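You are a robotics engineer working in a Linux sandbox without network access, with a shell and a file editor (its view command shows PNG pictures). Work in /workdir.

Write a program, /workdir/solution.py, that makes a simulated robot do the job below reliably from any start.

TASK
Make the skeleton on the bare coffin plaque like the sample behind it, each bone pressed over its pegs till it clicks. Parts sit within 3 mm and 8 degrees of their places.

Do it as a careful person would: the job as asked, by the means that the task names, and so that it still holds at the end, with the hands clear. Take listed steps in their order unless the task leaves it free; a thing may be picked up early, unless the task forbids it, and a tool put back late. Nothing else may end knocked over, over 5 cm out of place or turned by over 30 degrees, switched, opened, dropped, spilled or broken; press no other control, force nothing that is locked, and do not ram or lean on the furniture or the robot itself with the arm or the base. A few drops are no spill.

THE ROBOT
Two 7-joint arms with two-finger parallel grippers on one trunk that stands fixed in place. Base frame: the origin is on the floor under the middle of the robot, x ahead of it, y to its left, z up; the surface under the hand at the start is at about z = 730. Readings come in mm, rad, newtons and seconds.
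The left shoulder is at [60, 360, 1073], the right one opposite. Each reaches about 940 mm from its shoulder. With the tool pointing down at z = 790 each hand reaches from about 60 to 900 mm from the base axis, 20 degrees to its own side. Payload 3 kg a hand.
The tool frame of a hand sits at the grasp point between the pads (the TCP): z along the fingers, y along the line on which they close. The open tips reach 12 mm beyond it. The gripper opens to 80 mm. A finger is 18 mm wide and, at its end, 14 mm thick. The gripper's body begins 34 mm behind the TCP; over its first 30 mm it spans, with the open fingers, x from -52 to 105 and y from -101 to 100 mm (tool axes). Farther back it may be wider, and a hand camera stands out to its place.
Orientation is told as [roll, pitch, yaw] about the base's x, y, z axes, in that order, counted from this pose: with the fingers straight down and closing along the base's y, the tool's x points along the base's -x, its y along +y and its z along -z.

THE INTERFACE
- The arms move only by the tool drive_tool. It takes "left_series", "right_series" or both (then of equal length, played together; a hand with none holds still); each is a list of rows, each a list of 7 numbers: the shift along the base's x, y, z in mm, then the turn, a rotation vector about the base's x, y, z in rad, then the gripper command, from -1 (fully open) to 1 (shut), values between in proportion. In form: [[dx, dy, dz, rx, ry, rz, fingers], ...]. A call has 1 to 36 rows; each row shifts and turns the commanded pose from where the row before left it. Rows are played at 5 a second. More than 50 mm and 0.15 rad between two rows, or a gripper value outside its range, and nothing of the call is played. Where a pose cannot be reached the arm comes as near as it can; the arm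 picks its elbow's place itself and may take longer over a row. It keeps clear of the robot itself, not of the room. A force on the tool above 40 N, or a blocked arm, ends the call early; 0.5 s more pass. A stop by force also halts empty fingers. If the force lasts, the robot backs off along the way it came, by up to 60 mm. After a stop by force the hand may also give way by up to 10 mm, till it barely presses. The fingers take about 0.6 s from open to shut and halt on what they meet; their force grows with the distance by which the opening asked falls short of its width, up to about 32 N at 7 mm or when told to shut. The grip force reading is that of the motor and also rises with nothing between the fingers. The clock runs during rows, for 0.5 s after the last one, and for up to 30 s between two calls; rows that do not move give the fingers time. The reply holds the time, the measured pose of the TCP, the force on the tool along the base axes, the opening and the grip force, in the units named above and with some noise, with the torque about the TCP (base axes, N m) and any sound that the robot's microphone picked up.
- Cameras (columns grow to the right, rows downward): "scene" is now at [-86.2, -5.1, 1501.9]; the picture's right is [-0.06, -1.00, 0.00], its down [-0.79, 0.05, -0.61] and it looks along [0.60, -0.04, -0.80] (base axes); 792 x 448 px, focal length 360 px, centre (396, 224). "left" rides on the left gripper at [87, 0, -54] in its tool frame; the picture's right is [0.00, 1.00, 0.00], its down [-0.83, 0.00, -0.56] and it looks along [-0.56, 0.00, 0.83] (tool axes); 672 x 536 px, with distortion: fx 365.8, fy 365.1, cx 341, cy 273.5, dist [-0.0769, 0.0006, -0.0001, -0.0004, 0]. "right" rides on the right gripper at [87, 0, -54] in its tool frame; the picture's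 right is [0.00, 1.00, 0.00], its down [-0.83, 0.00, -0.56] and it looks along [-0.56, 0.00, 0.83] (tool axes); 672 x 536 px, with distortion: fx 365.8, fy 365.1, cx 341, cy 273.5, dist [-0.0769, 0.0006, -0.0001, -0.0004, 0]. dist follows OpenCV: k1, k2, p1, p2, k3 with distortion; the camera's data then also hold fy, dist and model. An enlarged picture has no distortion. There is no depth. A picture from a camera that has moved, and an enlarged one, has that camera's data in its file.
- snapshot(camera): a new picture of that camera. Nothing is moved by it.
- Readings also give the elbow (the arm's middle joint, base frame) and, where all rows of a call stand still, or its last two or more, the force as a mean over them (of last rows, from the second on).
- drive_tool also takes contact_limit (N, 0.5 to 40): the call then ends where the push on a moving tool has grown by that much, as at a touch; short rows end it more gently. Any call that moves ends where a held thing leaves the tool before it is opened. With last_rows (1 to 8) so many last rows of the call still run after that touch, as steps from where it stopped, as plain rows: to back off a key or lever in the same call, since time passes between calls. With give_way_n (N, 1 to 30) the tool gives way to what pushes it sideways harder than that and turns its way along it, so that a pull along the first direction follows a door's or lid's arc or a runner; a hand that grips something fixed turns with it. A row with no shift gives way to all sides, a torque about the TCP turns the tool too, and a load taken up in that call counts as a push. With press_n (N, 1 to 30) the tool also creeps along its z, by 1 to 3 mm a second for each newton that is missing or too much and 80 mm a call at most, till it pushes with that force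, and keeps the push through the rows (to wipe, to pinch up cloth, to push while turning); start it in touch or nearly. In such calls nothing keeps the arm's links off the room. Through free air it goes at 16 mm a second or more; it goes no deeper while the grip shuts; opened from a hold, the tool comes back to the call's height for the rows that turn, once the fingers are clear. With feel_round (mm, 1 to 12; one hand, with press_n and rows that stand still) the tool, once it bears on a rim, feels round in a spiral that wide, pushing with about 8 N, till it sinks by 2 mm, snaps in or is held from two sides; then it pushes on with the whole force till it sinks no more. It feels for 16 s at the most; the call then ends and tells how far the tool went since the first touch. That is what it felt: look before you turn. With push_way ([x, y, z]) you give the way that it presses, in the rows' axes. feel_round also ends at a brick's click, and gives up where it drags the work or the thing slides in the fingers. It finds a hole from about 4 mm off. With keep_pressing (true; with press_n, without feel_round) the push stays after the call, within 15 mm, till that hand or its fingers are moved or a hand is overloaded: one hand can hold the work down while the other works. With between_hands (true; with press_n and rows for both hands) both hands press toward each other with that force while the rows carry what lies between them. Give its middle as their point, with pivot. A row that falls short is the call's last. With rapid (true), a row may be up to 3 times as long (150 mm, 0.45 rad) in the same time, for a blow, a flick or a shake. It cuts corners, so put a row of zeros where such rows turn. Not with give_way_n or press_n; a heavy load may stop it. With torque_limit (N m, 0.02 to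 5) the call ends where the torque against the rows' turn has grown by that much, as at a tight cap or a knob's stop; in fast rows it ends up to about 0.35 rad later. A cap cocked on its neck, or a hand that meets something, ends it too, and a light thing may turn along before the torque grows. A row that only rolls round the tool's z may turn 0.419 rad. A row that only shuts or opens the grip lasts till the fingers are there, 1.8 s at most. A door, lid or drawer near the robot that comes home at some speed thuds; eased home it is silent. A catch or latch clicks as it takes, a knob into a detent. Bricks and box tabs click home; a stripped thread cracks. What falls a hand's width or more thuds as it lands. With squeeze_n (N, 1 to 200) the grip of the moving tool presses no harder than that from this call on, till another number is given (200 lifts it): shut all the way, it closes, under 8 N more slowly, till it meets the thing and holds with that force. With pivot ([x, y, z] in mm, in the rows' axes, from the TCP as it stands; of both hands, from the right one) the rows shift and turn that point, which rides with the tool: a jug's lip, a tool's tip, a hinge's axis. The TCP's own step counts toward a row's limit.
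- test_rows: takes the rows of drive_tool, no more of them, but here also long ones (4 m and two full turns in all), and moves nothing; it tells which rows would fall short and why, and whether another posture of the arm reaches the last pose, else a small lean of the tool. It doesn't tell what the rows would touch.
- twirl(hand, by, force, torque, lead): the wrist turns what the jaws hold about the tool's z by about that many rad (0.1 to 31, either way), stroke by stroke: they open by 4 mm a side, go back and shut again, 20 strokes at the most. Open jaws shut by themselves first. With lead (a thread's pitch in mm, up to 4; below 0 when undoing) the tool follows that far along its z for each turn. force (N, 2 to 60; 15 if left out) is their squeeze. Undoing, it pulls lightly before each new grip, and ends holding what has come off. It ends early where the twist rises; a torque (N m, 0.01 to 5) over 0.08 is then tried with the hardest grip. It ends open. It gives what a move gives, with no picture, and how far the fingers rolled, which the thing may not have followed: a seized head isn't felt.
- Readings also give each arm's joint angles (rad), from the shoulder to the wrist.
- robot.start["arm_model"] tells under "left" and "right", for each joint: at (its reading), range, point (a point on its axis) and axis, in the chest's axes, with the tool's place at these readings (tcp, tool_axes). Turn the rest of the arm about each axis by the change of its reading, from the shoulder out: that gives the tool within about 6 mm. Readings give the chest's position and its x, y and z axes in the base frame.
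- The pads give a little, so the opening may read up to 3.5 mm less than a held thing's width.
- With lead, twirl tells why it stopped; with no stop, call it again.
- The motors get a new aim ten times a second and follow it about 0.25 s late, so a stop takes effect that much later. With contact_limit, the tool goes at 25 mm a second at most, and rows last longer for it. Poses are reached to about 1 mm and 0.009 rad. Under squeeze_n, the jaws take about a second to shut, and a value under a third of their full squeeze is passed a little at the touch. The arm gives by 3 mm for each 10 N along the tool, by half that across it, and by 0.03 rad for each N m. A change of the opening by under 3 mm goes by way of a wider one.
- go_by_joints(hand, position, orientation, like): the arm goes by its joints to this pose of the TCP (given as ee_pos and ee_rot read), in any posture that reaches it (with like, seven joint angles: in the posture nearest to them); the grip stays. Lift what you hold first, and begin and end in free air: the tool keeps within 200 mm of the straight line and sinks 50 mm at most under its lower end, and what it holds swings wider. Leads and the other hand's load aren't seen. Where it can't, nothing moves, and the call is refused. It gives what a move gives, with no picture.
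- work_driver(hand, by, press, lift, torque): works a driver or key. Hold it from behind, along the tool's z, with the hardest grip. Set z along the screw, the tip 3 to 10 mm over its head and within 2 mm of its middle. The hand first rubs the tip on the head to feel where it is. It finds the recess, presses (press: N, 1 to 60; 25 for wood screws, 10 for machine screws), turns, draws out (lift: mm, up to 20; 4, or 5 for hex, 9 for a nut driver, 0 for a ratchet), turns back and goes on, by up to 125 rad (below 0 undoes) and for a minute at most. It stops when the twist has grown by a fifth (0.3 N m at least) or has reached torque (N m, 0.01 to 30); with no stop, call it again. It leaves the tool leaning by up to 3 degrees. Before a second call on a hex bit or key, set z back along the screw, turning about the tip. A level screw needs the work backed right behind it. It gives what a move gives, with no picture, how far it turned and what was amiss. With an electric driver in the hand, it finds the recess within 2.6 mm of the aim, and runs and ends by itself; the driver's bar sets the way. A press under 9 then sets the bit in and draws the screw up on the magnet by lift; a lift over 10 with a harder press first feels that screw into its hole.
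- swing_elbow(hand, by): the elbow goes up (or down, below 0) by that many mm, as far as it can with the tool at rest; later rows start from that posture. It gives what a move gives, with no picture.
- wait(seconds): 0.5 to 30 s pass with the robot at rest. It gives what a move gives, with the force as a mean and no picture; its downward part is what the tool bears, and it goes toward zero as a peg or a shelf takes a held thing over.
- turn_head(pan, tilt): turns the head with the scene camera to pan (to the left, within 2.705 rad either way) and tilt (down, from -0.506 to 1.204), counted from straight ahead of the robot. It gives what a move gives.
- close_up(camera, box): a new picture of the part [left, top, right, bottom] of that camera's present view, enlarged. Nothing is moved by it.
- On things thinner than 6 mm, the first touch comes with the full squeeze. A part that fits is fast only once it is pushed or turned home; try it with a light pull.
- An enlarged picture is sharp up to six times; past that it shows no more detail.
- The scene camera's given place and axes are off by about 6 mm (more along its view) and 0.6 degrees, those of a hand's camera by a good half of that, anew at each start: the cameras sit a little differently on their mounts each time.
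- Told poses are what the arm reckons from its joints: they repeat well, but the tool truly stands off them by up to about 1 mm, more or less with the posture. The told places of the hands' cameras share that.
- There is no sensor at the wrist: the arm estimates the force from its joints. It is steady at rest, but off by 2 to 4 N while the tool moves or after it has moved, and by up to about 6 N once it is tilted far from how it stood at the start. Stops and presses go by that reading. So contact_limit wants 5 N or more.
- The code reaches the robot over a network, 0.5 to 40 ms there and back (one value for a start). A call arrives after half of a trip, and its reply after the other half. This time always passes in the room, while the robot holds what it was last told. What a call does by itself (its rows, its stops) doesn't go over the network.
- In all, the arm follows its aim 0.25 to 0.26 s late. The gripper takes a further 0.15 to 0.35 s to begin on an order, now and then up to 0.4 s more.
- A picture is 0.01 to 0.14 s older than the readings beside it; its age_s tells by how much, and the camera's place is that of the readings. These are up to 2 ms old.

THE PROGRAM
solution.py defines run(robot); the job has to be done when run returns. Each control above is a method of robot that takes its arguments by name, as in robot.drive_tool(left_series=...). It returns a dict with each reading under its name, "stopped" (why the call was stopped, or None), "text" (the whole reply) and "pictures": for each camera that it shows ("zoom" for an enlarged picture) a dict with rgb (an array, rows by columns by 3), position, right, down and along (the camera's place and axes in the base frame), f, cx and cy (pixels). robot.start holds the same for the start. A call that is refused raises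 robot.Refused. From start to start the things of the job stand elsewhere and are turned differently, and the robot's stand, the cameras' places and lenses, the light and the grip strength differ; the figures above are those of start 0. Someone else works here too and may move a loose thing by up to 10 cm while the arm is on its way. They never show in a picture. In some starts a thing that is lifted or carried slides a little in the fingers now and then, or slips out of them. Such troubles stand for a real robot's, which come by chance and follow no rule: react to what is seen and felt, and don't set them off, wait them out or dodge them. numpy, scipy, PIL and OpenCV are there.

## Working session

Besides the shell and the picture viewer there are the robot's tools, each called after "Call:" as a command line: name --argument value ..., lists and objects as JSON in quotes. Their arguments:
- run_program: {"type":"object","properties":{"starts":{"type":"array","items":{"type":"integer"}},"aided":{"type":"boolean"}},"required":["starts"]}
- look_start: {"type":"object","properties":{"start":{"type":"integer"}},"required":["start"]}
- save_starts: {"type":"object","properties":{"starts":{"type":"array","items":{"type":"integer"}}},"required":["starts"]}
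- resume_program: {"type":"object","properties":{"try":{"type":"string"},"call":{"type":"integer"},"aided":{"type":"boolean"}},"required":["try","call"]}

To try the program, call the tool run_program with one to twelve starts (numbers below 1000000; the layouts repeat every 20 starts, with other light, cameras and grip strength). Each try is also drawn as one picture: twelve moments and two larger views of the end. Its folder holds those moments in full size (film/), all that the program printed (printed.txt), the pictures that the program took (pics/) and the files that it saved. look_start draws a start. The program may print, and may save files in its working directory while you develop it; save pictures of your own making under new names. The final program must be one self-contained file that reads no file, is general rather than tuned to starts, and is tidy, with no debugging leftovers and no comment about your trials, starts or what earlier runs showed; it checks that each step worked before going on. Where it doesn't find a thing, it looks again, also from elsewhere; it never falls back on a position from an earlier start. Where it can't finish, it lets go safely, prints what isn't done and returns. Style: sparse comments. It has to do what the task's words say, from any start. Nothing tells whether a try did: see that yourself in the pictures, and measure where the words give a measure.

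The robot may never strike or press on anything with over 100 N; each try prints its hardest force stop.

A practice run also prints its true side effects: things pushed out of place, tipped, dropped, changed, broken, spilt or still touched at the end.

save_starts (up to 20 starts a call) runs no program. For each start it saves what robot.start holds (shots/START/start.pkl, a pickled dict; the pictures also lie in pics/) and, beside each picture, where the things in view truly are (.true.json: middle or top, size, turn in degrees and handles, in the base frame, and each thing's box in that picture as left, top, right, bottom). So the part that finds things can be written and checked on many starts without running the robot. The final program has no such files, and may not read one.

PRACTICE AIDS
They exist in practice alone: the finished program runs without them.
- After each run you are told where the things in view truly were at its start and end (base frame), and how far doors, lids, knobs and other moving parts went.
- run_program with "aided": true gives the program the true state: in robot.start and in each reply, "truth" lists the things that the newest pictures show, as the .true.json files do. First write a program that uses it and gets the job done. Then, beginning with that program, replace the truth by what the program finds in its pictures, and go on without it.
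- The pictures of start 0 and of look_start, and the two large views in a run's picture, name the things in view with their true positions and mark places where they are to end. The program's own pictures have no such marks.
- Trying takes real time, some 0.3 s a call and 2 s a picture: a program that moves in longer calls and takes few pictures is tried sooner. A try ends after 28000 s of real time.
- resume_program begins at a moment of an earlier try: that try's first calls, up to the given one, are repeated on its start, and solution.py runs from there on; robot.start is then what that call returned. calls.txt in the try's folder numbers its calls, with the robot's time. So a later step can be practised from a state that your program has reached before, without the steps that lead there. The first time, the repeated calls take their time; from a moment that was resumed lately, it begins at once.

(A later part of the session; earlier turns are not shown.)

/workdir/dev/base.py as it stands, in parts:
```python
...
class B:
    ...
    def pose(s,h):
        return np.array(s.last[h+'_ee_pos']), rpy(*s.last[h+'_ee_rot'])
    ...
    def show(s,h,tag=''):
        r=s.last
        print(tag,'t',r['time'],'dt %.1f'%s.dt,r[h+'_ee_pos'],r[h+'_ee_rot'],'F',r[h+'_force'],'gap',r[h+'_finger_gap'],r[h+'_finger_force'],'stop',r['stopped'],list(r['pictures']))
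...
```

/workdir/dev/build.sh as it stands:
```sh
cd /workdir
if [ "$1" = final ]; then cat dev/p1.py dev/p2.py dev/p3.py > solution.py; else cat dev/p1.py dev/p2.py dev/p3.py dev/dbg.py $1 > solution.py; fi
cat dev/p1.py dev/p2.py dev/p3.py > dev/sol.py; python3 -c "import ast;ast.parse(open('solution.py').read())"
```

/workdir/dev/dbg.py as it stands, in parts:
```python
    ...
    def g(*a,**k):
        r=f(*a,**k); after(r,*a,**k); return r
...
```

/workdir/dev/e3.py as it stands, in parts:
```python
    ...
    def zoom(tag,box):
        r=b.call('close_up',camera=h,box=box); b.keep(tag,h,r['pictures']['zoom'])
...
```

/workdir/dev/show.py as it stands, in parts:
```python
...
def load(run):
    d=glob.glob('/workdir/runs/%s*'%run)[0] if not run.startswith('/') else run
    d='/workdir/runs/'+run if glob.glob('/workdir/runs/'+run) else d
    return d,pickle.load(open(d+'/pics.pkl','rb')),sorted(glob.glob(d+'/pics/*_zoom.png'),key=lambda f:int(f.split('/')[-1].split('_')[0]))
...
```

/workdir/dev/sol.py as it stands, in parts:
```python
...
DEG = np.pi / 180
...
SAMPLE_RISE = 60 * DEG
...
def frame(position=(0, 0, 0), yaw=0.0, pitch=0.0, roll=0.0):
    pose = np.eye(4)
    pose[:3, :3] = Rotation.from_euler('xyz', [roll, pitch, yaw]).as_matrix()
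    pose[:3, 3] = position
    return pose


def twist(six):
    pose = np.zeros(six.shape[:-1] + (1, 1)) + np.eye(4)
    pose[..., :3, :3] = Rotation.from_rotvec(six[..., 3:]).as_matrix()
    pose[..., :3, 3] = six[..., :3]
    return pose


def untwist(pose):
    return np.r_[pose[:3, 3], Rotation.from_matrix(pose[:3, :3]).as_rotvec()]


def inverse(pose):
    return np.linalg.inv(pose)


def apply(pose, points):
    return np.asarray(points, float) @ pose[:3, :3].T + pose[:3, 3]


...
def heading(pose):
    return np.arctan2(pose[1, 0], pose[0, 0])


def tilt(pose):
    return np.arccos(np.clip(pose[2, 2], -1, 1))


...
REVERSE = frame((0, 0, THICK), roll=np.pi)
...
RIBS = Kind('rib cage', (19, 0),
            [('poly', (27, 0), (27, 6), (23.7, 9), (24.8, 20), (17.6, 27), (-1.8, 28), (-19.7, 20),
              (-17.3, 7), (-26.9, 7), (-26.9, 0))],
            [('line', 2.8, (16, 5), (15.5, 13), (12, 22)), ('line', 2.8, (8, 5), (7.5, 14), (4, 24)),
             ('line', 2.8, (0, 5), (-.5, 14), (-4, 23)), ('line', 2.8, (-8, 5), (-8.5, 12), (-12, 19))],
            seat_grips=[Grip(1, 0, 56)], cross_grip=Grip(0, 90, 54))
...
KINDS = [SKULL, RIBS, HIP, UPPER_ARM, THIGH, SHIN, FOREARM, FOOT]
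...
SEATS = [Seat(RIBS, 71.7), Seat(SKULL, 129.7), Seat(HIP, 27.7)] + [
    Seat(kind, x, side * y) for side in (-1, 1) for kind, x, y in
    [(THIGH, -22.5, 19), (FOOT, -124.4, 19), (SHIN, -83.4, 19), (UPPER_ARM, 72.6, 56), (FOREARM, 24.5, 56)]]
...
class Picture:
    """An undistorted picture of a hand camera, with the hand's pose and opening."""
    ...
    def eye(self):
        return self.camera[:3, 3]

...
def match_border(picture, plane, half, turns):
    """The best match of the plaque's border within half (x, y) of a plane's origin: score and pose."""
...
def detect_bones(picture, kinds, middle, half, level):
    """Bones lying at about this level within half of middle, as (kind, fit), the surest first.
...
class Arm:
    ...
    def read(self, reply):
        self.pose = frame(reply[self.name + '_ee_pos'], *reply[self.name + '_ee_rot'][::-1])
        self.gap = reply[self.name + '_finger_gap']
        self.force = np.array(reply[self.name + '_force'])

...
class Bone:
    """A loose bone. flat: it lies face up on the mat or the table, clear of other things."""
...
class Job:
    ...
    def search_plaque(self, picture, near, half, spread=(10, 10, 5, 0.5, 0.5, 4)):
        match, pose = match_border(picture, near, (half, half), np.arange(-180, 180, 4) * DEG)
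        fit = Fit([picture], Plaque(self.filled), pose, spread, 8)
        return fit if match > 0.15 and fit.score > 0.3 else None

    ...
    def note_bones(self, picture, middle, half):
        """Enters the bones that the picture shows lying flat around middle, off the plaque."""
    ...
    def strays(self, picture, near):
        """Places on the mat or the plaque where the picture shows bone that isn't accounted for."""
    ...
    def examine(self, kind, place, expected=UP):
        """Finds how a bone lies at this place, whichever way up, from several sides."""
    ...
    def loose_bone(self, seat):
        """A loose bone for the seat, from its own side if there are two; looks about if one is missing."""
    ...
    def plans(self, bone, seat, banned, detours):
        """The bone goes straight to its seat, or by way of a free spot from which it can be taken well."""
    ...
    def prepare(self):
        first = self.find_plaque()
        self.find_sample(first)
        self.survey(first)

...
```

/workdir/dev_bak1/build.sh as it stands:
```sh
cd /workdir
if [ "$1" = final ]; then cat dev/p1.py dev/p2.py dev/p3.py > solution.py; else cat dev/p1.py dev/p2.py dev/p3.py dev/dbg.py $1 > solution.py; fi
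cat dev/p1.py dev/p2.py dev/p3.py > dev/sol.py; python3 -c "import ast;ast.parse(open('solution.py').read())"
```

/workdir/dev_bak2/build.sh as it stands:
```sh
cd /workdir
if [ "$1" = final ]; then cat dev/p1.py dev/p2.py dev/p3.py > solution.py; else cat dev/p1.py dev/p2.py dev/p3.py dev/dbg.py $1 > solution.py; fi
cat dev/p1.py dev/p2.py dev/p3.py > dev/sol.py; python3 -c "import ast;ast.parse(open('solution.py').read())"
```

View /tmp/show.png

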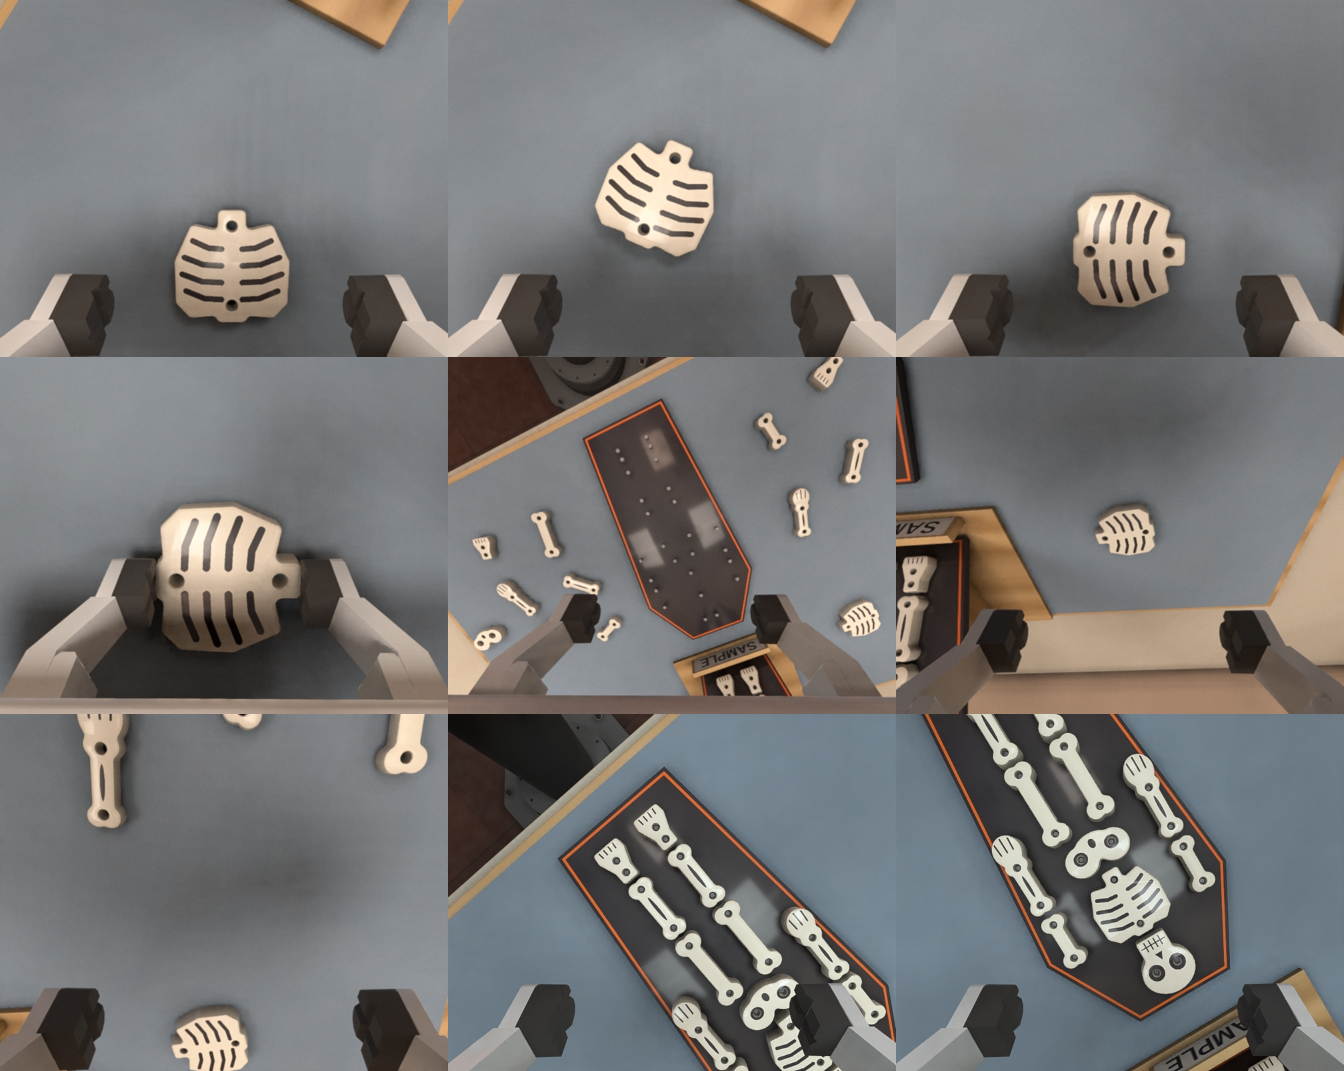

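Call:
run_program --starts '[109,100]'

```text
start 109: the program ran to its end; ended at 574 s after 433 calls; force stops 0; side effects: none; picture: runs/019_start109/film.png
truly, at the start (base frame, mm): coffin plaque middle [675.0, 85.0, 747.0], turned -90.0 degrees; skull middle [741.0, -147.0, 744.0], turned 91.0 degrees; rib cage middle [882.0, 312.0, 744.0], turned 29.0 degrees; hip bone middle [705.0, -250.0, 744.0], turned -80.0 degrees; upper arm bone middle [600.0, 245.0, 744.0], turned -75.0 degrees; upper arm bone middle [767.0, -68.0, 744.0], turned -155.0 degrees; forearm bone middle [711.0, 252.0, 744.0], turned -100.0 degrees; forearm bone middle [666.0, -168.0, 744.0], turned -70.0 degrees; thigh bone middle [694.0, 401.0, 744.0], turned 89.0 degrees; thigh bone middle [600.0, -75.0, 744.0], turned -102.0 degrees; shin bone middle [675.0, 330.0, 744.0], turned -115.0 degrees; shin bone middle [685.0, -69.0, 744.0], turned -43.0 degrees; foot bone middle [565.0, 323.0, 744.0], turned 32.0 degrees; foot bone middle [582.0, -164.0, 744.0], turned -105.0 degrees; ball of twine middle [666.0, 520.0, 766.0], turned -90.0 degrees; skeleton kit board middle [770.0, 85.0, 734.0], turned -90.0 degrees
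truly, at the end (base frame, mm): coffin plaque middle [674.0, 85.0, 747.0], turned -90.0 degrees; skull middle [802.0, 84.0, 753.0], turned -90.0 degrees; rib cage middle [747.0, 84.0, 753.0], turned -90.0 degrees; hip bone middle [702.0, 85.0, 753.0], turned -90.0 degrees; upper arm bone middle [748.0, 140.0, 753.0], turned 90.0 degrees; upper arm bone middle [747.0, 28.0, 753.0], turned -90.0 degrees; forearm bone middle [690.0, 141.0, 753.0], turned -90.0 degrees; forearm bone middle [690.0, 29.0, 753.0], turned -90.0 degrees; thigh bone middle [653.0, 104.0, 753.0], turned 90.0 degrees; thigh bone middle [652.0, 66.0, 753.0], turned 90.0 degrees; shin bone middle [591.0, 104.0, 753.0], turned -90.0 degrees; shin bone middle [591.0, 66.0, 753.0], turned 89.0 degrees; foot bone middle [547.0, 105.0, 753.0], turned -89.0 degrees; foot bone middle [547.0, 67.0, 753.0], turned -91.0 degrees; ball of twine middle [666.0, 520.0, 766.0], turned -90.0 degrees; winding peg middle [765.0, 578.0, 761.0], turned -90.0 degrees
All bones clicked home and were seen in place.

start 100: the program ran to its end; ended at 463 s after 381 calls; force stops 0; side effects: none; picture: runs/019_start100/film.png
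truly, at the start (base frame, mm): coffin plaque middle [525.0, -65.0, 747.0], turned -90.0 degrees; skull middle [347.0, -212.0, 744.0], turned -159.0 degrees; rib cage middle [625.0, 246.0, 744.0], turned -131.0 degrees; hip bone middle [555.0, -400.0, 744.0], turned -80.0 degrees; upper arm bone middle [466.0, 83.0, 744.0], turned 122.0 degrees; upper arm bone middle [635.0, -230.0, 744.0], turned -120.0 degrees; forearm bone middle [561.0, 102.0, 744.0], turned -100.0 degrees; forearm bone middle [512.0, -324.0, 744.0], turned 170.0 degrees; thigh bone middle [525.0, 265.0, 744.0], turned -82.0 degrees; thigh bone middle [450.0, -225.0, 744.0], turned -102.0 degrees; shin bone middle [533.0, 163.0, 744.0], turned 0.0 degrees; shin bone middle [531.0, -214.0, 744.0], turned 11.0 degrees; foot bone middle [437.0, 178.0, 744.0], turned -60.0 degrees; foot bone middle [432.0, -314.0, 744.0], turned -105.0 degrees; skeleton sample middle [815.0, -65.0, 884.0], turned -90.0 degrees; skeleton kit board middle [620.0, -65.0, 734.0], turned -90.0 degrees
truly, at the end (base frame, mm): coffin plaque middle [527.0, -65.0, 747.0], turned -90.0 degrees; skull middle [654.0, -66.0, 753.0], turned -90.0 degrees; rib cage middle [599.0, -66.0, 753.0], turned -90.0 degrees; hip bone middle [555.0, -65.0, 753.0], turned -90.0 degrees; upper arm bone middle [600.0, -9.0, 753.0], turned 89.0 degrees; upper arm bone middle [600.0, -121.0, 753.0], turned 90.0 degrees; forearm bone middle [542.0, -9.0, 753.0], turned -90.0 degrees; forearm bone middle [542.0, -121.0, 753.0], turned -91.0 degrees; thigh bone middle [504.0, -46.0, 753.0], turned -90.0 degrees; thigh bone middle [504.0, -84.0, 753.0], turned -90.0 degrees; shin bone middle [444.0, -46.0, 753.0], turned 90.0 degrees; shin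 bone middle [443.0, -84.0, 753.0], turned -90.0 degrees; foot bone middle [399.0, -46.0, 753.0], turned -90.0 degrees; foot bone middle [399.0, -84.0, 753.0], turned -90.0 degrees; winding peg middle [615.0, 472.0, 761.0], turned -90.0 degrees; winding peg middle [615.0, 428.0, 761.0], turned -90.0 degrees
All bones clicked home and were seen in place.
```

```bash
cd /workdir; python3 dev/brief.py 019; sed -n 110,135p runs/018_start109/calls.txt | tr '\n' ';'; echo; tail -32 runs/018_start109/calls.txt | tr '\n' ';'; ls runs/018_start109/pics/*zoom.png | sed 's/.*\///' | tr '\n' ' '; cat runs/018_start109/pics/108_zoom.json
```

```text
== 019_start100 All bones clicked home and were seen in place.
 109.5 fit view_held rib cage #20 0.42 672 [ 2.52 -0.32 0.6 0.02 -0.32 -0.23]
 134.5 !! right stopped in row 2 (right hand): the held thing left the tool; the commanded pose is now the measured one [ 350. -214.1 756.6] [ 0.8 -0.6 1.6] 53.4
 137.4 pick True gap 39.3 of 41.8
 234.4 pick False gap 0.0 of 13.0
 234.4 sight FALSE
 293.1 at [ 0.36 0.18 -0.51] [-0.33 -0.27 0.31] F [-3.8 -1.8 14.4]
 305.4 touch right [ 599.97 -120.8 758.98] 758.9002939987995
 463.3 END real 714 s
== 019_start109 All bones clicked home and were seen in place.
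 91.0 PLAN rib cage [884. 314. 739. 119.] 12.9 ('left', (0, 90, 54, 0), 0, 30) [810. 270. 30.] call 66
 158.9 PLAN skull [ 738. -146. 739. -179.] 10.2 ('right', (3, 0, 42, 0), 1, 15) [ 750. -150. -30.] call 108
 218.5 PLAN hip bone [ 705. -248. 739. 10.] 6.6 ('right', (2, 0, 52, 0), 0, 15) [ 750. -180. -30.] call 150
 376.5 fit track_plaque plaque #59 0.96 703 [-2.67 0.64 -0.2 -0.01 -0.19 -0.1 ]
 417.6 PLAN left thigh bone [695. 403. 739. -1.] 9.5 ('left', (0, 90, 64, 0), 0, 0) [720. 390. -30.] call 301
 466.7 PLAN left foot bone [563. 326. 739. 122.] 5.1 ('left', (10, 0, 14, 0), 0, 22) seat call 340
 477.3 fit view_held foot bone #76 0.88 186 [-2.71 -0.74 0.04 0.02 -0.01 -0.63]
 574.2 END real 851 s
110 169.7 s close_up;111 172.9 s test_rows;112 179.8 s drive_tool;113 179.9 s test_rows;114 183.3 s drive_tool;115 183.3 s close_up;116 183.6 s test_rows;117 184.7 s drive_tool;118 186.2 s drive_tool;119 187.6 s drive_tool;120 189.1 s drive_tool;121 189.1 s close_up;122 190.6 s drive_tool;123 190.7 s test_rows;124 195.6 s drive_tool;125 195.6 s close_up;126 196.8 s drive_tool;127 198.5 s drive_tool;128 200.0 s drive_tool;129 201.7 s drive_tool;130 202.0 s test_rows;131 207.3 s drive_tool;132 207.4 s test_rows;133 214.2 s drive_tool;134 214.2 s close_up;135 214.5 s test_rows;
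409 565.7 s test_rows;410 566.8 s drive_tool;411 568.3 s drive_tool;412 569.6 s drive_tool;413 571.1 s drive_tool;414 571.1 s close_up;415 572.7 s drive_tool;416 572.8 s test_rows;417 574.4 s drive_tool;418 574.4 s close_up;419 575.9 s drive_tool;420 575.9 s close_up;421 577.1 s drive_tool;422 579.2 s drive_tool;423 580.9 s drive_tool;424 583.0 s drive_tool;425 584.7 s drive_tool;426 584.7 s close_up;427 584.9 s test_rows;428 586.4 s drive_tool;429 586.4 s close_up;430 586.8 s test_rows;431 588.1 s drive_tool;432 588.1 s close_up;433 589.2 s test_rows;434 590.5 s drive_tool;435 590.5 s close_up;436 590.9 s test_rows;437 592.2 s drive_tool;438 592.2 s close_up;439 592.5 s test_rows;440 595.8 s drive_tool;005_zoom.png 007_zoom.png 011_zoom.png 014_zoom.png 018_zoom.png 021_zoom.png 025_zoom.png 035_zoom.png 038_zoom.png 042_zoom.png 049_zoom.png 052_zoom.png 056_zoom.png 059_zoom.png 063_zoom.png 073_zoom.png 076_zoom.png 080_zoom.png 087_zoom.png 096_zoom.png 101_zoom.png 108_zoom.png 115_zoom.png 119_zoom.png 122_zoom.png 125_zoom.png 129_zoom.png 132_zoom.png 139_zoom.png 145_zoom.png 150_zoom.png 160_zoom.png 167_zoom.png 171_zoom.png 173_zoom.png 180_zoom.png 186_zoom.png 192_zoom.png 196_zoom.png 204_zoom.png 211_zoom.png 215_zoom.png 217_zoom.png 224_zoom.png 227_zoom.png 233_zoom.png 238_zoom.png 240_zoom.png 246_zoom.png 250_zoom.png 256_zoom.png 260_zoom.png 262_zoom.png 269_zoom.png 274_zoom.png 280_zoom.png 285_zoom.png 287_zoom.png 293_zoom.png 299_zoom.png 305_zoom.png 309_zoom.png 311_zoom.png 318_zoom.png 323_zoom.png 330_zoom.png 334_zoom.png 336_zoom.png 342_zoom.png 347_zoom.png 353_zoom.png 357_zoom.png 364_zoom.png 371_zoom.png 375_zoom.png 377_zoom.png 383_zoom.png 386_zoom.png 393_zoom.png 397_zoom.png 399_zoom.png 405_zoom.png 408_zoom.png 415_zoom.png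 419_zoom.png 421_zoom.png 427_zoom.png 430_zoom.png 436_zoom.png 441_zoom.png 443_zoom.png 449_zoom.png 452_zoom.png 458_zoom.png 462_zoom.png 464_zoom.png 471_zoom.png 474_zoom.png 477_zoom.png 480_zoom.png 483_zoom.png {"position": [952.1, 292.4, 846.3], "right": [0.1025, -0.9947, -0.0002], "down": [-0.9923, -0.1023, 0.0695], "along": [-0.0691, -0.0069, -0.9976], "f": 431.4, "cx": 342.7, "cy": 190.9, "age_s": 0.053}
```

```bash
cd /workdir; python3 - <<'EOF'
import cv2,glob,numpy as np,json
fs=['/workdir/runs/018_start109/pics/%s_zoom.png'%n for n in ('122','125','129','132')]
for f in fs: print(json.load(open(f[:-3]+'json')))
ims=[cv2.resize(cv2.imread(f),(560,446)) for f in fs]
cv2.imwrite('/tmp/show.png',np.vstack([np.hstack(ims[i:i+2]) for i in (0,2)]))
EOF
cat dev/mkres.py; sed -n 19,60p runs/019_start109/log.txt | cut -c1-150 | sed 's/  */ /g' | head -30
```

```text
{'position': [707.1, 315.2, 925.7], 'right': [0.068, 0.9977, 0.0047], 'down': [0.9093, -0.064, 0.4114], 'along': [0.4108, -0.0238, -0.9114], 'f': 519.0, 'cx': 343.6, 'cy': 277.3, 'age_s': 0.033}
{'position': [769.1, 223.2, 909.3], 'right': [-0.7777, 0.6287, 0.0016], 'down': [0.5181, 0.6395, 0.5679], 'along': [0.356, 0.4424, -0.8231], 'f': 519.0, 'cx': 343.6, 'cy': 277.3, 'age_s': 0.03}
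{'position': [780.3, 397.0, 909.8], 'right': [0.8578, 0.5139, 0.0026], 'down': [0.4251, -0.7125, 0.5583], 'along': [0.2888, -0.4778, -0.8296], 'f': 519.0, 'cx': 343.6, 'cy': 277.3, 'age_s': 0.055}
{'position': [939.5, 310.2, 940.3], 'right': [0.2819, -0.9594, -0.0001], 'down': [-0.9469, -0.2783, 0.1609], 'along': [-0.1544, -0.0453, -0.9869], 'f': 519.0, 'cx': 343.6, 'cy': 277.3, 'age_s': 0.051}
"""mkres.py RUN CALL [extra.py] : solution.py that goes on from that call with the saved job state"""
import sys,pickle,zlib,base64,os
S=pickle.loads(zlib.decompress(open('/workdir/runs/%s/states.z'%sys.argv[1],'rb').read()))
c=int(sys.argv[2]); blob=base64.b64encode(zlib.compress(pickle.dumps((S[c],S['ground'])))).decode()
open('/tmp/res.py','w').write('''
import base64,zlib
def restore(robot):
    s,g=_pk.loads(zlib.decompress(base64.b64decode("%s")))
    j=Job(robot); _S['calls']=0
    for a,m,o in zip(j.arms,s['mounts'],s['open']): a.mount,a.opening=m,o
    j.plaque=s['plaque']; j.bones=[Bone(KINDS[k],p,sc) for k,p,sc in s['bones']]
    j.filled=[SEATS[i] for i in s['filled']]; j.unclicked=[SEATS[i] for i in s['unclicked']]; j.link.clicks=s['clicks']
    j.ground.level,j.ground.fixed,j.ground.mat,j.ground.sample=g['level'],g['fixed'].astype(np.float32),g['mat'],g['sample']
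    j.dropped={KINDS[k] for k in s.get('dropped',[])}
    for b,fl in zip(j.bones,s.get('flat',[])): b.flat=fl
    lb=Job.loose_bone; once=[s.get('lost')]
    def first(self,seat):
        l=once and once.pop()
        if l: self.lost=Bone(KINDS[l[0]],l[1])
        return lb(self,seat)
    Job.loose_bone=first
    return j
def _run(robot):
    j=restore(robot); j.assemble(); j.finish()
'''%blob+(open(sys.argv[3]).read() if len(sys.argv)>3 else ''))
os.system('sh /workdir/dev/build.sh /tmp/res.py')
 80.4 calib right [-2.14 -0.78 -7.28 0.17 0.18 -0.25] [675.23 86.38 747.13 0. 0. 0.08]
 84.9 scan right [ 595.56 -163.73 747.13] True 13
 87.8 scan right [ 795.56 -163.46 747.13] True 13
 91.0 scan right [ 695.79 -343.6 747.13] True 13
 91.0 bones [('shin', [676.0, 331.0, 739.0]), ('fore', [721.0, 251.0, 739.0]), ('rib ', [884.0, 314.0, 739.0]), ('thig', [695.0, 403.0, 739.0]), ('up
 91.0 -- call 66
 91.0 PLAN rib cage [884. 314. 739. 119.] 12.9 ('left', (0, 90, 54, 0), 0, 30) [810. 270. 30.]
 103.3 fit sight rib cage #18 0.90 712 [ 0.03 0.3 0.01 -0. 0. -0.09]
 109.2 fit view_held rib cage #19 0.95 683 [ 0.13 0.12 0.2 -0.25 0.04 -0.05]
 110.7 pick True gap 53.1 of 54.0
 122.8 fit view_held rib cage #20 0.97 682 [ 0.41 0.69 0.57 -0.93 -0.08 -0.05]
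 129.1 -- call 86
 129.1 PLAN rib cage [810. 270. 739. 30.] 2.6 ('left', (1, 0, 56, 0), 1, 22) seat
 138.8 fit sight rib cage #21 0.87 714 [-0.42 0.02 0.01 -0. -0. 0.01]
 145.5 fit view_held rib cage #22 0.88 673 [-0.48 0.38 0.26 0.25 -0.06 -0.16]
 147.1 pick True gap 54.9 of 56.0
 149.2 fit view_held rib cage #23 0.88 671 [-0.08 0.6 0.43 0.13 -0.13 0.04]
 149.2 fit track_plaque plaque #23 0.99 303 [ 0.47 -0.59 0.49 0.01 -0.23 -0.03]
 150.6 fit view_held rib cage #24 0.90 670 [ 0.62 -0.06 0.15 0.08 -0.33 -0.06]
 150.6 fit track_plaque plaque #24 0.94 292 [ 0.12 0.07 0.78 0. -0.2 -0.01]
 151.7 at [ 0.69 0.19 10.12] [ 0.17 0.09 -0.35] F [1.4 0.1 3.7]
 153.8 at [-0.21 -0.11 2.92] [-0. 0.15 0.07] F [ 0.2 -0.6 4.4]
 153.8 !! drive_tool ['heard: snap'] call 105
 155.6 at [-0.11 -0.11 -0.58] [-0. 0.15 0.07] F [-0.7 0.6 6.9]
 158.9 fit track_plaque plaque #25 1.00 320 [ 0.37 -0.09 0.56 -0.04 -0.19 0.02]
 158.9 PRESSED rib cage True 1 1
 158.9 -- call 108
 158.9 PLAN skull [ 738. -146. 739. -179.] 10.2 ('right', (3, 0, 42, 0), 1, 15) [ 750. -150. -30.]
 168.8 fit sight skull #26 0.98 402 [-0.01 0.04 -0. -0. -0. -0.1 ]
 174.6 fit view_held skull #27 0.97 380 [-0.46 -1.82 0.16 -0.22 -0.02 -0.2 ]
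```

View /tmp/show.png

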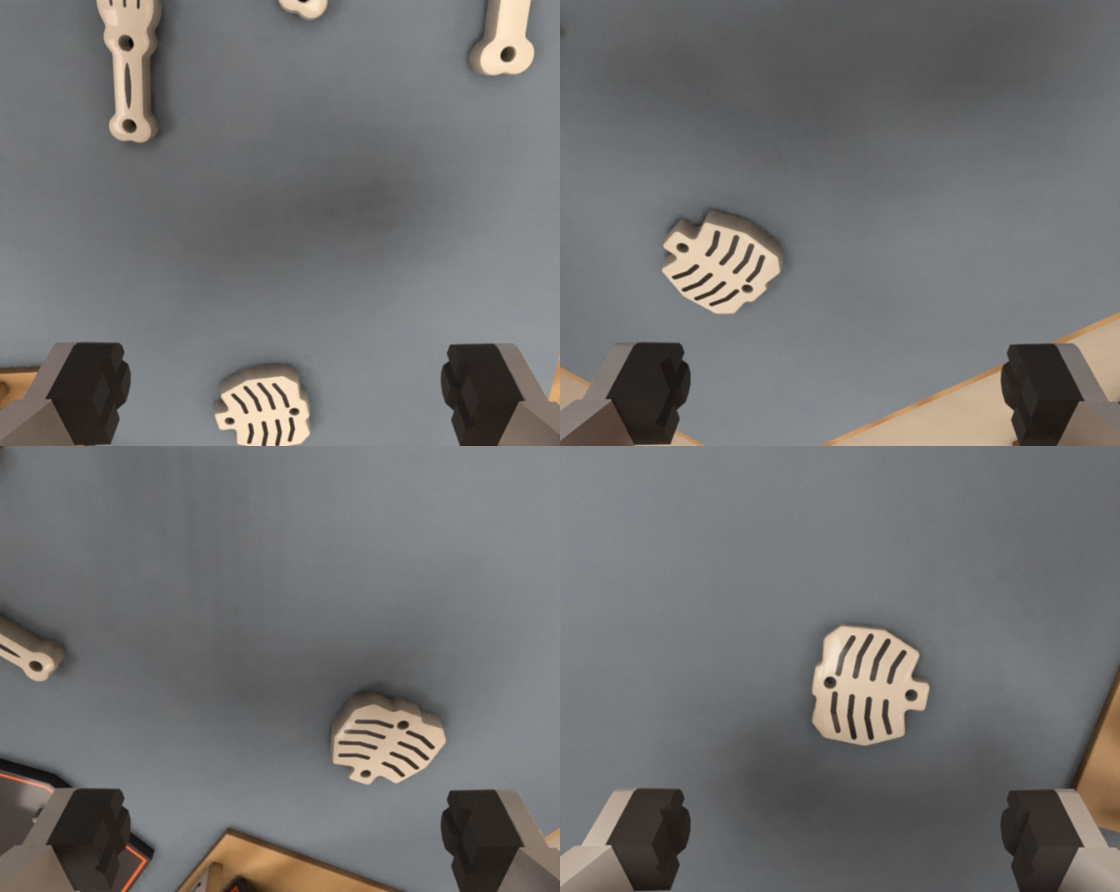

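```bash
cd /workdir/dev; cat > off.py <<'EOF'
import sys,glob,pickle,zlib,json,numpy as np,cv2
sys.path.insert(0,'/workdir/dev')
from sol import *
import sol
np.set_printoptions(precision=2,suppress=True,linewidth=200)
class R:
    start=pickle.load(open('/workdir/shots/0/start.pkl','rb')); Refused=Exception
def job(run,call=None):
    S=pickle.loads(zlib.decompress(open('/workdir/runs/%s/states.z'%run,'rb').read())); g=S['ground']
    s=S[call or min(k for k in S if k!='ground')]
    j=Job(R)
    for a,m in zip(j.arms,s['mounts']): a.mount=m
    j.plaque=s['plaque']; j.bones=[Bone(KINDS[k],p,sc,fl) for (k,p,sc),fl in zip(s['bones'],s['flat'])]
    j.filled=[SEATS[i] for i in s['filled']]
    j.ground.level,j.ground.fixed,j.ground.mat,j.ground.sample=g['level'],g['fixed'].astype(np.float32),g['mat'],g['sample']
    return j
p0=pickle.load(open('/workdir/runs/019_start109/pics.pkl','rb'))[3]; C2H=inverse(p0['told'])@p0['hand']
def pic(run,n,arm,gap=80):
    f='/workdir/runs/%s/pics/%s_zoom.'%(run,n); d=json.load(open(f+'json')); d['rgb']=cv2.imread(f+'png')[...,::-1]
    arm.gap=gap; p=Picture(d,arm); p.hand=p.told@C2H; return p
def P6(T): x=untwist(T); x[3:]/=DEG; return x
EOF
cat > t4.py <<'EOF'
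from off import *
j=job('019_start109'); arm=j.arms[0]; run='018_start109'
j.bones=[b for b in j.bones if b.kind is not RIBS]
p=pic(run,'119',arm); print([(k.name,f.score,f.count,P6(f.pose)) for k,f in detect_bones(p,KINDS,np.array([904,287,750]),190,j.ground.level)])
j.note_bones(p,np.array([904,287,750]),190); print([(b.score,P6(b.pose)) for b in j.bones if b.kind is RIBS]); st=j.strays(p,np.array([904,287,750])); print(st)
ps=[pic(run,n,arm) for n in ('122','125','129','132')]
j.look=lambda *a,**k: ps.pop(0)
print(j.examine(RIBS,st[0] if st else np.array([904,287,753])))
b=j.bones[-1]; print(b.kind.name,b.flat,P6(b.pose),j.ground.level)
pl=j.plans(b,SEATS[0],[],0); print([(round(p.cost,1),p.key) for p in pl[:3]])
cv2.imwrite('/tmp/show.png',np.clip((j.ground.heights-720)*1.4,0,255).astype(np.uint8)[::-2,::-2])
EOF
python3 t4.py
```

```text
[('rib cage', np.float64(0.6456640984632507), 703, array([905.4 , 288.46, 739.11,   0.9 ,   0.44,  96.87]))]
[(np.float64(0.6456640984632507), array([905.53, 288.4 , 739.11,   0.04,   0.02,  97.02]))]
[array([901.24, 291.26, 753.13]), array([1033.99,  292.85,  753.13]), array([997.38, 447.99, 753.13])]
True
rib cage True [904.84 288.47 739.13   0.     0.    97.2 ] 739.1319518928584
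[(np.float64(13.7), ('left', Grip(x=0, turn=90, width=54, roll=0, lift=0), 0, 30)), (np.float64(15.7), ('left', Grip(x=0, turn=90, width=54, roll=0, lift=0), 0, 30)), (np.float64(17.3), ('left', Grip(x=0, turn=90, width=54, roll=0, lift=0), 0, 38))]
```

```bash
cd /workdir/dev; cat > t5.py <<'EOF'
from off import *
import time
j=job('019_start109'); arm=j.arms[0]; run='018_start109'; m0=arm.mount.copy(); rng=np.random.default_rng(1)
others=[b for b in j.bones if b.kind is not RIBS]
F=sol.Fit; log=[]
class F2(F):
    def __init__(s,*a,**k): F.__init__(s,*a,**k); log.append(s)
sol.Fit=F2
for i in range(12):
    arm.mount=m0@twist(rng.normal(size=6)*[.4,.4,.4,.001,.001,.001]); j.bones=list(others); log.clear()
    ps=[pic(run,n,arm) for n in ('122','125','129','132')]
    j.look=lambda *a,**k: ps.pop(0)
    t=time.time(); ok=j.examine(RIBS,np.array([901,291,753.1])+rng.normal(size=3)*[1,1,0]); t1=time.time()
    b=j.bones[-1]; pl=j.plans(b,SEATS[0],[],0)
    print(ok,b.flat,'tilt %.0f'%(tilt(b.pose)/DEG),b.pose[:3,3],'%.0f'%(heading(b.pose)/DEG),[round(float(f.score),2) for f in log],[round(float(p.cost),1) for p in pl[:2]],'%.1f %.1f'%(t1-t,time.time()-t1))
b=Bone(RIBS,frame((904.8,288.5,739.1),97*DEG)@REVERSE,flat=False); j.bones=others+[b]
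print([(round(float(p.cost),1),p.key) for p in j.plans(b,SEATS[0],[],0)[:3]])
b=Bone(RIBS,frame((904.8,288.5,739.1),97*DEG),flat=False); j.bones=others+[b]
print([(round(float(p.cost),1),p.key) for p in j.plans(b,SEATS[0],[],0)[:3]])
EOF
python3 t5.py
```

```text
True True tilt 0 [904.57 288.73 739.13] 97 [0.57, 0.57, 0.57] [13.7, 15.7] 1.8 0.4
True True tilt 0 [904.76 288.53 739.13] 97 [0.67, 0.67, 0.67, 0.67, 0.39] [13.7, 15.7] 1.9 0.4
True True tilt 0 [904.85 288.44 739.13] 97 [0.8, 0.8, 0.8, 0.8, 0.8] [13.7, 15.7] 1.9 0.4
True True tilt 0 [904.93 288.51 739.13] 98 [0.77, 0.77, 0.77, 0.77, 0.77] [13.7, 15.7] 1.9 0.4
True True tilt 0 [905.12 288.48 739.13] 98 [0.71, 0.71, 0.71, 0.71] [13.7, 15.7] 1.8 0.4
True True tilt 0 [904.91 288.54 739.13] 97 [0.65, 0.65, 0.65, 0.65] [13.7, 15.7] 1.8 0.4
True True tilt 0 [905.05 288.52 739.13] 97 [0.74, 0.74, 0.4, 0.74] [13.7, 15.7] 1.8 0.4
True True tilt 0 [904.77 288.63 739.13] 97 [0.86, 0.86, 0.86, 0.86, 0.86] [13.7, 15.7] 1.8 0.4
True True tilt 0 [904.67 288.62 739.13] 98 [0.77, 0.77, 0.77] [13.7, 15.7] 1.7 0.4
True True tilt 0 [905.36 288.52 739.13] 97 [0.69, 0.69, 0.69] [13.7, 15.7] 1.7 0.4
True True tilt 0 [904.91 289.14 739.13] 97 [0.56, 0.55, 0.56, 0.56] [13.7, 15.7] 1.8 0.4
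True True tilt 0 [904.99 288.55 739.13] 97 [0.65, 0.65, 0.65, 0.65] [13.7, 15.7] 1.8 0.4
[(42.7, ('left', Grip(x=0, turn=90, width=54, roll=0, lift=0), 1, -25)), (44.7, ('left', Grip(x=0, turn=90, width=54, roll=0, lift=0), 1, -25)), (58.9, ('left', Grip(x=0, turn=90, width=54, roll=0, lift=0), 0, 30))]
[(4.9, ('left', Grip(x=0, turn=90, width=54, roll=0, lift=0), 0, 30)), (6.3, ('left', Grip(x=0, turn=90, width=54, roll=0, lift=0), 1, -25)), (6.9, ('left', Grip(x=0, turn=90, width=54, roll=0, lift=0), 0, 30))]
```

```bash
cd /workdir/dev; cat > t6.py <<'EOF'
from off import *
j=job('019_start109'); 
for run in sorted(glob.glob('/workdir/runs/01[789]*')):
    run=run.split('/')[-1]; ns=sorted(f.split('/')[-1][:3] for f in glob.glob('/workdir/runs/%s/pics/*zoom.png'%run))
    arm=j.arms[0]; arm.mount=np.eye(4); j.filled=[]
    fit=j.search_plaque(pic(run,ns[0],arm),frame((650,0,747)),400); pl=frame((*fit.pose[:2,3],747),heading(fit.pose))
    middle=apply(pl,[300,0,143]); p=pic(run,ns[1],arm)
    res=sorted((match_border(p, frame(middle + [x, 0, 0], pitch=-SAMPLE_RISE), (6, 150), [0]) for x in range(-120, 121, 8)), key=lambda found: -found[0])
    print(run,ns[:2],pl[:2,3],'%.1f'%(heading(pl)/DEG),'%.2f'%fit.score,'%.2f'%res[0][0],res[0][1][:3,3]-pl[:3,3])
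EOF
python3 t6.py; cp ../runs/018_start109/pics/007_zoom.png /tmp/show.png
```

```text
017_start11 ['005', '007'] [531.8   35.43] 0.4 0.65 0.28 [299.99  -0.85 143.  ]
017_start12 ['005', '008'] [522.95 -14.51] -0.4 0.61 0.28 [301.49  -2.08 145.6 ]
017_start13 ['005', '007'] [525.24  33.78] -0.1 0.63 0.28 [300.    -0.57 143.  ]
017_start14 ['005', '008'] [570.3 -65.5] 0.1 0.62 0.27 [301.5   0.4 145.6]
017_start16 ['005', '007'] [619.41  34.6 ] 0.1 0.65 0.27 [305.     0.29 137.8 ]
017_start17 ['005', '007'] [628.8  -14.14] 0.2 0.65 0.28 [306.5    1.07 140.4 ]
017_start19 ['005', '008'] [665.57  79.52] -0.2 0.60 0.29 [313.    -0.91 137.8 ]
018_start100 ['005', '007'] [527.03 -65.27] -0.1 0.65 0.24 [300.    -0.57 143.  ]
018_start101 ['005', '008'] [568.01 -14.41] -0.0 0.55 0.28 [305.   -0.  137.8]
018_start102 ['005', '007'] [622.68 -62.76] -0.2 0.59 0.27 [303.   -1.3 148.2]
018_start103 ['005', '007'] [621.33 -15.71] -0.3 0.60 0.23 [308.    -1.62 143.  ]
018_start104 ['005', '007'] [525.4   33.87] 0.4 0.63 0.28 [299.99   2.02 143.  ]
018_start105 ['005', '007'] [620.86 -56.88] 0.1 0.61 0.29 [300.     0.39 143.  ]
018_start106 ['005', '007'] [520.91 -18.04] 0.3 0.64 0.26 [295.    1.6 148.2]
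018_start107 ['005', '007'] [722.24 134.73] -0.2 0.61 0.30 [313.     2.03 137.8 ]
018_start108 ['005', '007'] [620.74  83.02] -0.4 0.64 0.29 [312.99   0.99 137.8 ]
018_start109 ['005', '007'] [670.64  85.82] -0.0 0.58 0.29 [313.    -0.22 137.8 ]
019_start100 ['005', '007'] [527.37 -65.62] -0.2 0.64 0.24 [300.    -1.06 143.  ]
019_start109 ['005', '007'] [670.35  86.03] -0.0 0.59 0.30 [313.    -0.06 137.8 ]
```

View /tmp/show.png

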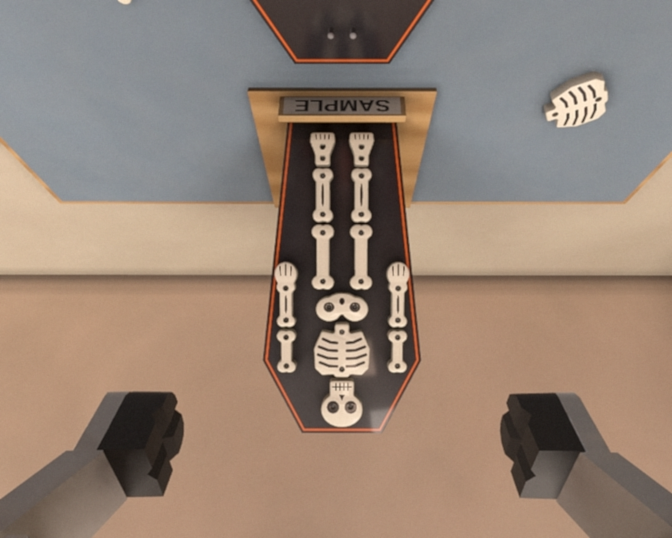

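```bash
cd /workdir/dev; cat > t7.py <<'EOF'
from off import *
run='018_start109'; ns=sorted(f.split('/')[-1][:3] for f in glob.glob('/workdir/runs/%s/pics/*zoom.png'%run))
j=Job(R)
def picture(arm,*a):
    p=pic(run,ns.pop(0),arm); arm.pose=p.hand; return p
Arm.picture=picture; Arm.move=lambda *a,**k:True; Job.travel=lambda *a:True; Job.touch=lambda *a:747.0
j.prepare(); print(ns[:3],[P6(a.mount) for a in j.arms],P6(j.plaque))
for b in j.bones: print(b.kind.name,'%.2f'%b.score,P6(b.pose))
j.bones=[b for b in j.bones if b.kind is not RIBS]; ns=ns[ns.index('115'):]
j.lost=Bone(RIBS,frame((905,288,750),97*DEG))
S=Job.strays
def st(*a): r=S(*a); print('strays',r); return r
Job.strays=st
b=j.loose_bone(SEATS[0]); print(ns[0],b.flat,b.score,P6(b.pose),P6(j.plaque))
print([(round(float(p.cost),1),p.key) for p in j.plans(b,SEATS[0],[],0)[:3]])
cv2.imwrite('/tmp/show.png',np.dstack([np.clip((j.ground.heights-720)*1.4,0,255).astype(np.uint8)]*2+[j.ground.mat*100])[::-2,::-2])
EOF
python3 t7.py
```

```text
['087', '096', '101'] [array([-0.1 ,  3.62, -6.5 ,  0.28,  0.01, -0.24]), array([-1.85, -0.99, -7.01,  0.11,  0.1 , -0.26])] [675.09  86.45 747.     0.     0.     0.06]
shin bone 0.87 [675.84 331.6  739.     0.    -0.   -25.39]
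forearm bone 0.93 [721.17 251.14 739.     0.    -0.    -9.62]
rib cage 0.91 [883.49 313.72 738.99   0.02   0.01 119.26]
thigh bone 0.86 [694.68 402.49 739.    -0.    -0.   178.97]
upper arm bone 0.93 [600.91 245.66 739.     0.    -0.    15.08]
foot bone 0.79 [564.01 326.2  739.     0.    -0.   122.79]
hip bone 0.95 [ 705.32 -248.46  739.      0.      0.      9.91]
skull 0.95 [ 738.21 -145.35  738.99   -0.01   -0.01 -179.04]
upper arm bone 0.93 [767.03 -66.23 739.     0.     0.   114.56]
shin bone 1.00 [684.53 -67.5  739.    -0.    -0.    46.77]
thigh bone 1.00 [599.41 -73.69 738.99   0.01   0.   -11.7 ]
forearm bone 0.94 [ 674.77 -163.77  739.      0.     -0.     19.74]
foot bone 0.88 [ 584.07 -163.72  739.     -0.     -0.    -14.96]
strays [array([901.44, 291.11, 753.  ]), array([1034.02,  293.58,  753.  ])]
139 True 1.0 [904.77 288.55 739.     0.     0.    97.27] [676.34  85.39 747.14  -0.39  -0.16   0.1 ]
[(13.6, ('left', Grip(x=0, turn=90, width=54, roll=0, lift=0), 0, 30)), (15.6, ('left', Grip(x=0, turn=90, width=54, roll=0, lift=0), 0, 30)), (17.2, ('left', Grip(x=0, turn=90, width=54, roll=0, lift=0), 0, 38))]
```

View /tmp/show.png

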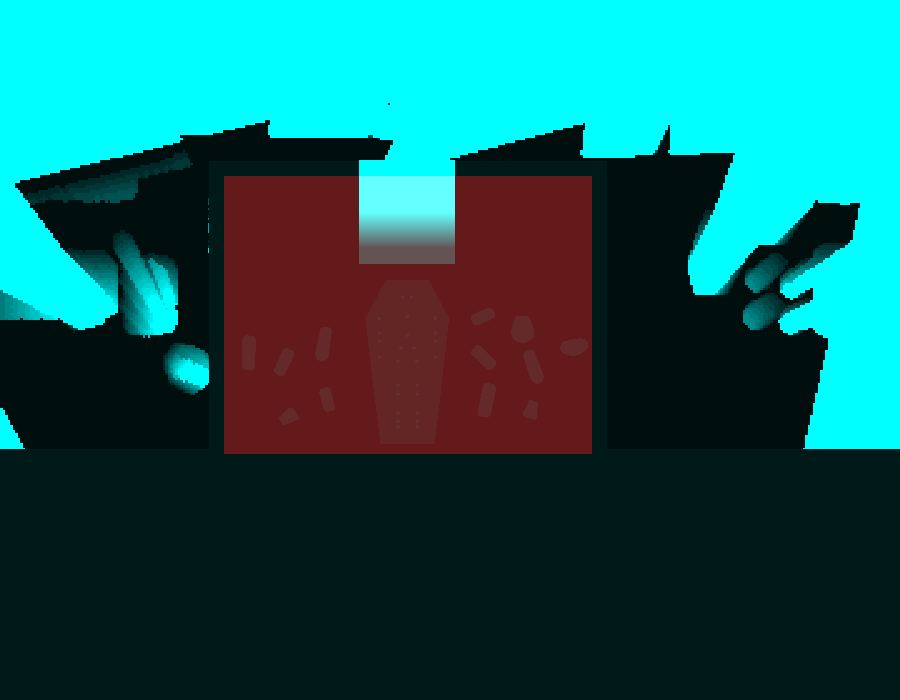

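```bash
cd /workdir/dev; cat >> t7.py <<'EOF'
F=sol.Fit; log=[]
class F2(F):
    def __init__(s,*a,**k): F.__init__(s,*a,**k); log.append(s)
sol.Fit=F2
for dx in (0,1,-1):
    j.bones=[b for b in j.bones if b.kind is not RIBS]; log.clear()
    ps=[pic(run,n,j.arms[0]) for n in ('122','125','129','132')]; j.look=lambda *a,**k: ps.pop(0)
    print(j.examine(RIBS,np.array([1034+dx,293.6,753])),[(round(float(f.score),2),f.count) for f in log],j.bones[-1].kind.name,j.bones[-1].flat,P6(j.bones[-1].pose))
EOF
python3 t7.py | tail -3; cat tex.py; grep -h "fit examine" ../runs/01[0-9]*/log.txt | wc -l; grep -h "EXAMINE" ../runs/01[0-9]*/log.txt | wc -l
```

```text
True [(0.0, 23), (0.36, 36), (0.0, 23), (0.21, 68), (0.95, 135)] rib cage False [1058.15  301.89  768.33   57.08 -125.66  110.8 ]
True [(0.67, 27), (0.45, 37), (0.21, 29), (0.28, 49), (0.0, 23)] rib cage False [1057.67  303.69  768.03   44.35   99.32  -63.8 ]
False [(0.33, 40), (0.42, 33), (0.27, 36), (0.41, 29), (0.0, 20)] foot bone True [ 584.07 -163.72  739.     -0.     -0.    -14.96]
"""offline test of examine on recorded views"""
import sys,re,zlib,time; sys.path.insert(0,'/workdir/dev')
from show import *
import sol
from types import SimpleNamespace as NS
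def cases(run):
    d,P,F=load(run); S=pickle.loads(zlib.decompress(open(d+'/states.z','rb').read())); call=None
    for l in open(d+'/log.txt'):
        l=l.replace('np.','').replace('array','')
        if '-- call' in l: call=int(l.split()[-1])
        m=re.search(r'EXAMINE ([a-z ]+) \[(.*?)\] #(\d+) .*?(\[\(\[.*|\[\])$',l.strip())
        if m:
            j=Job.__new__(Job); s,g=S[call],S['ground']; G=j.ground=Ground()
            G.level,G.fixed,G.mat,G.sample=g['level'],g['fixed'].astype(np.float32),g['mat'],g['sample']
            j.plaque=s['plaque']; j.filled=[SEATS[i] for i in s['filled']]; j.lost=None
            place=np.array(m.group(2).split(),float); n=int(m.group(3))
            j.bones=[Bone(KINDS[k],p,sc) for k,p,sc in s['bones'] if np.linalg.norm(p[:2,3]-place[:2])>15]
            yield j,model(m.group(1)),place,n,eval(m.group(4)),(P,F)
if __name__=='__main__':
  fi=Fit.__init__; sc=[]
  def g(s,*a): fi(s,*a); sc.append('%.2f/%.0f'%(s.score,tilt(s.pose)/DEG))
  Fit.__init__=g; out=[]
  for run in sys.argv[1:]:
    neg=0
    for j,kind,place,n,truth,(P,F) in cases(run):
        if not truth:
            neg+=1
            if neg>3: continue
        pics=[picture(P,F,i) for i in range(n-3,n+1)]; it=iter(pics); sc.clear()
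        if len(out)<12 and truth:
            u,v=pics[2].project(place).astype(int); m=((j.stray_map(pics[2])+1)*127).astype(np.uint8)
            out.append(np.hstack([cv2.getRectSubPix(x,(200,200),(float(u),float(v))) for x in (cv2.imread(F[n-1]),cv2.cvtColor(m,8))]))
        j.nearer_arm=lambda p:None; j.look=lambda *a:next(it); t=time.time()
        r=j.examine(kind,place); b=j.bones[-1] if r else None
        print(run[4:],n,kind.name[:5],r and (apply(b.pose,kind.middle).round(0),round(tilt(b.pose)/DEG),b.flat),truth,' '.join(sc),'%.0fs'%(time.time()-t),flush=True)
  while len(out)%3: out.append(out[0]*0)
  cv2.imwrite('/tmp/show.png',np.vstack([np.hstack(out[i:i+3]) for i in range(0,len(out),3)]))
232
67
```

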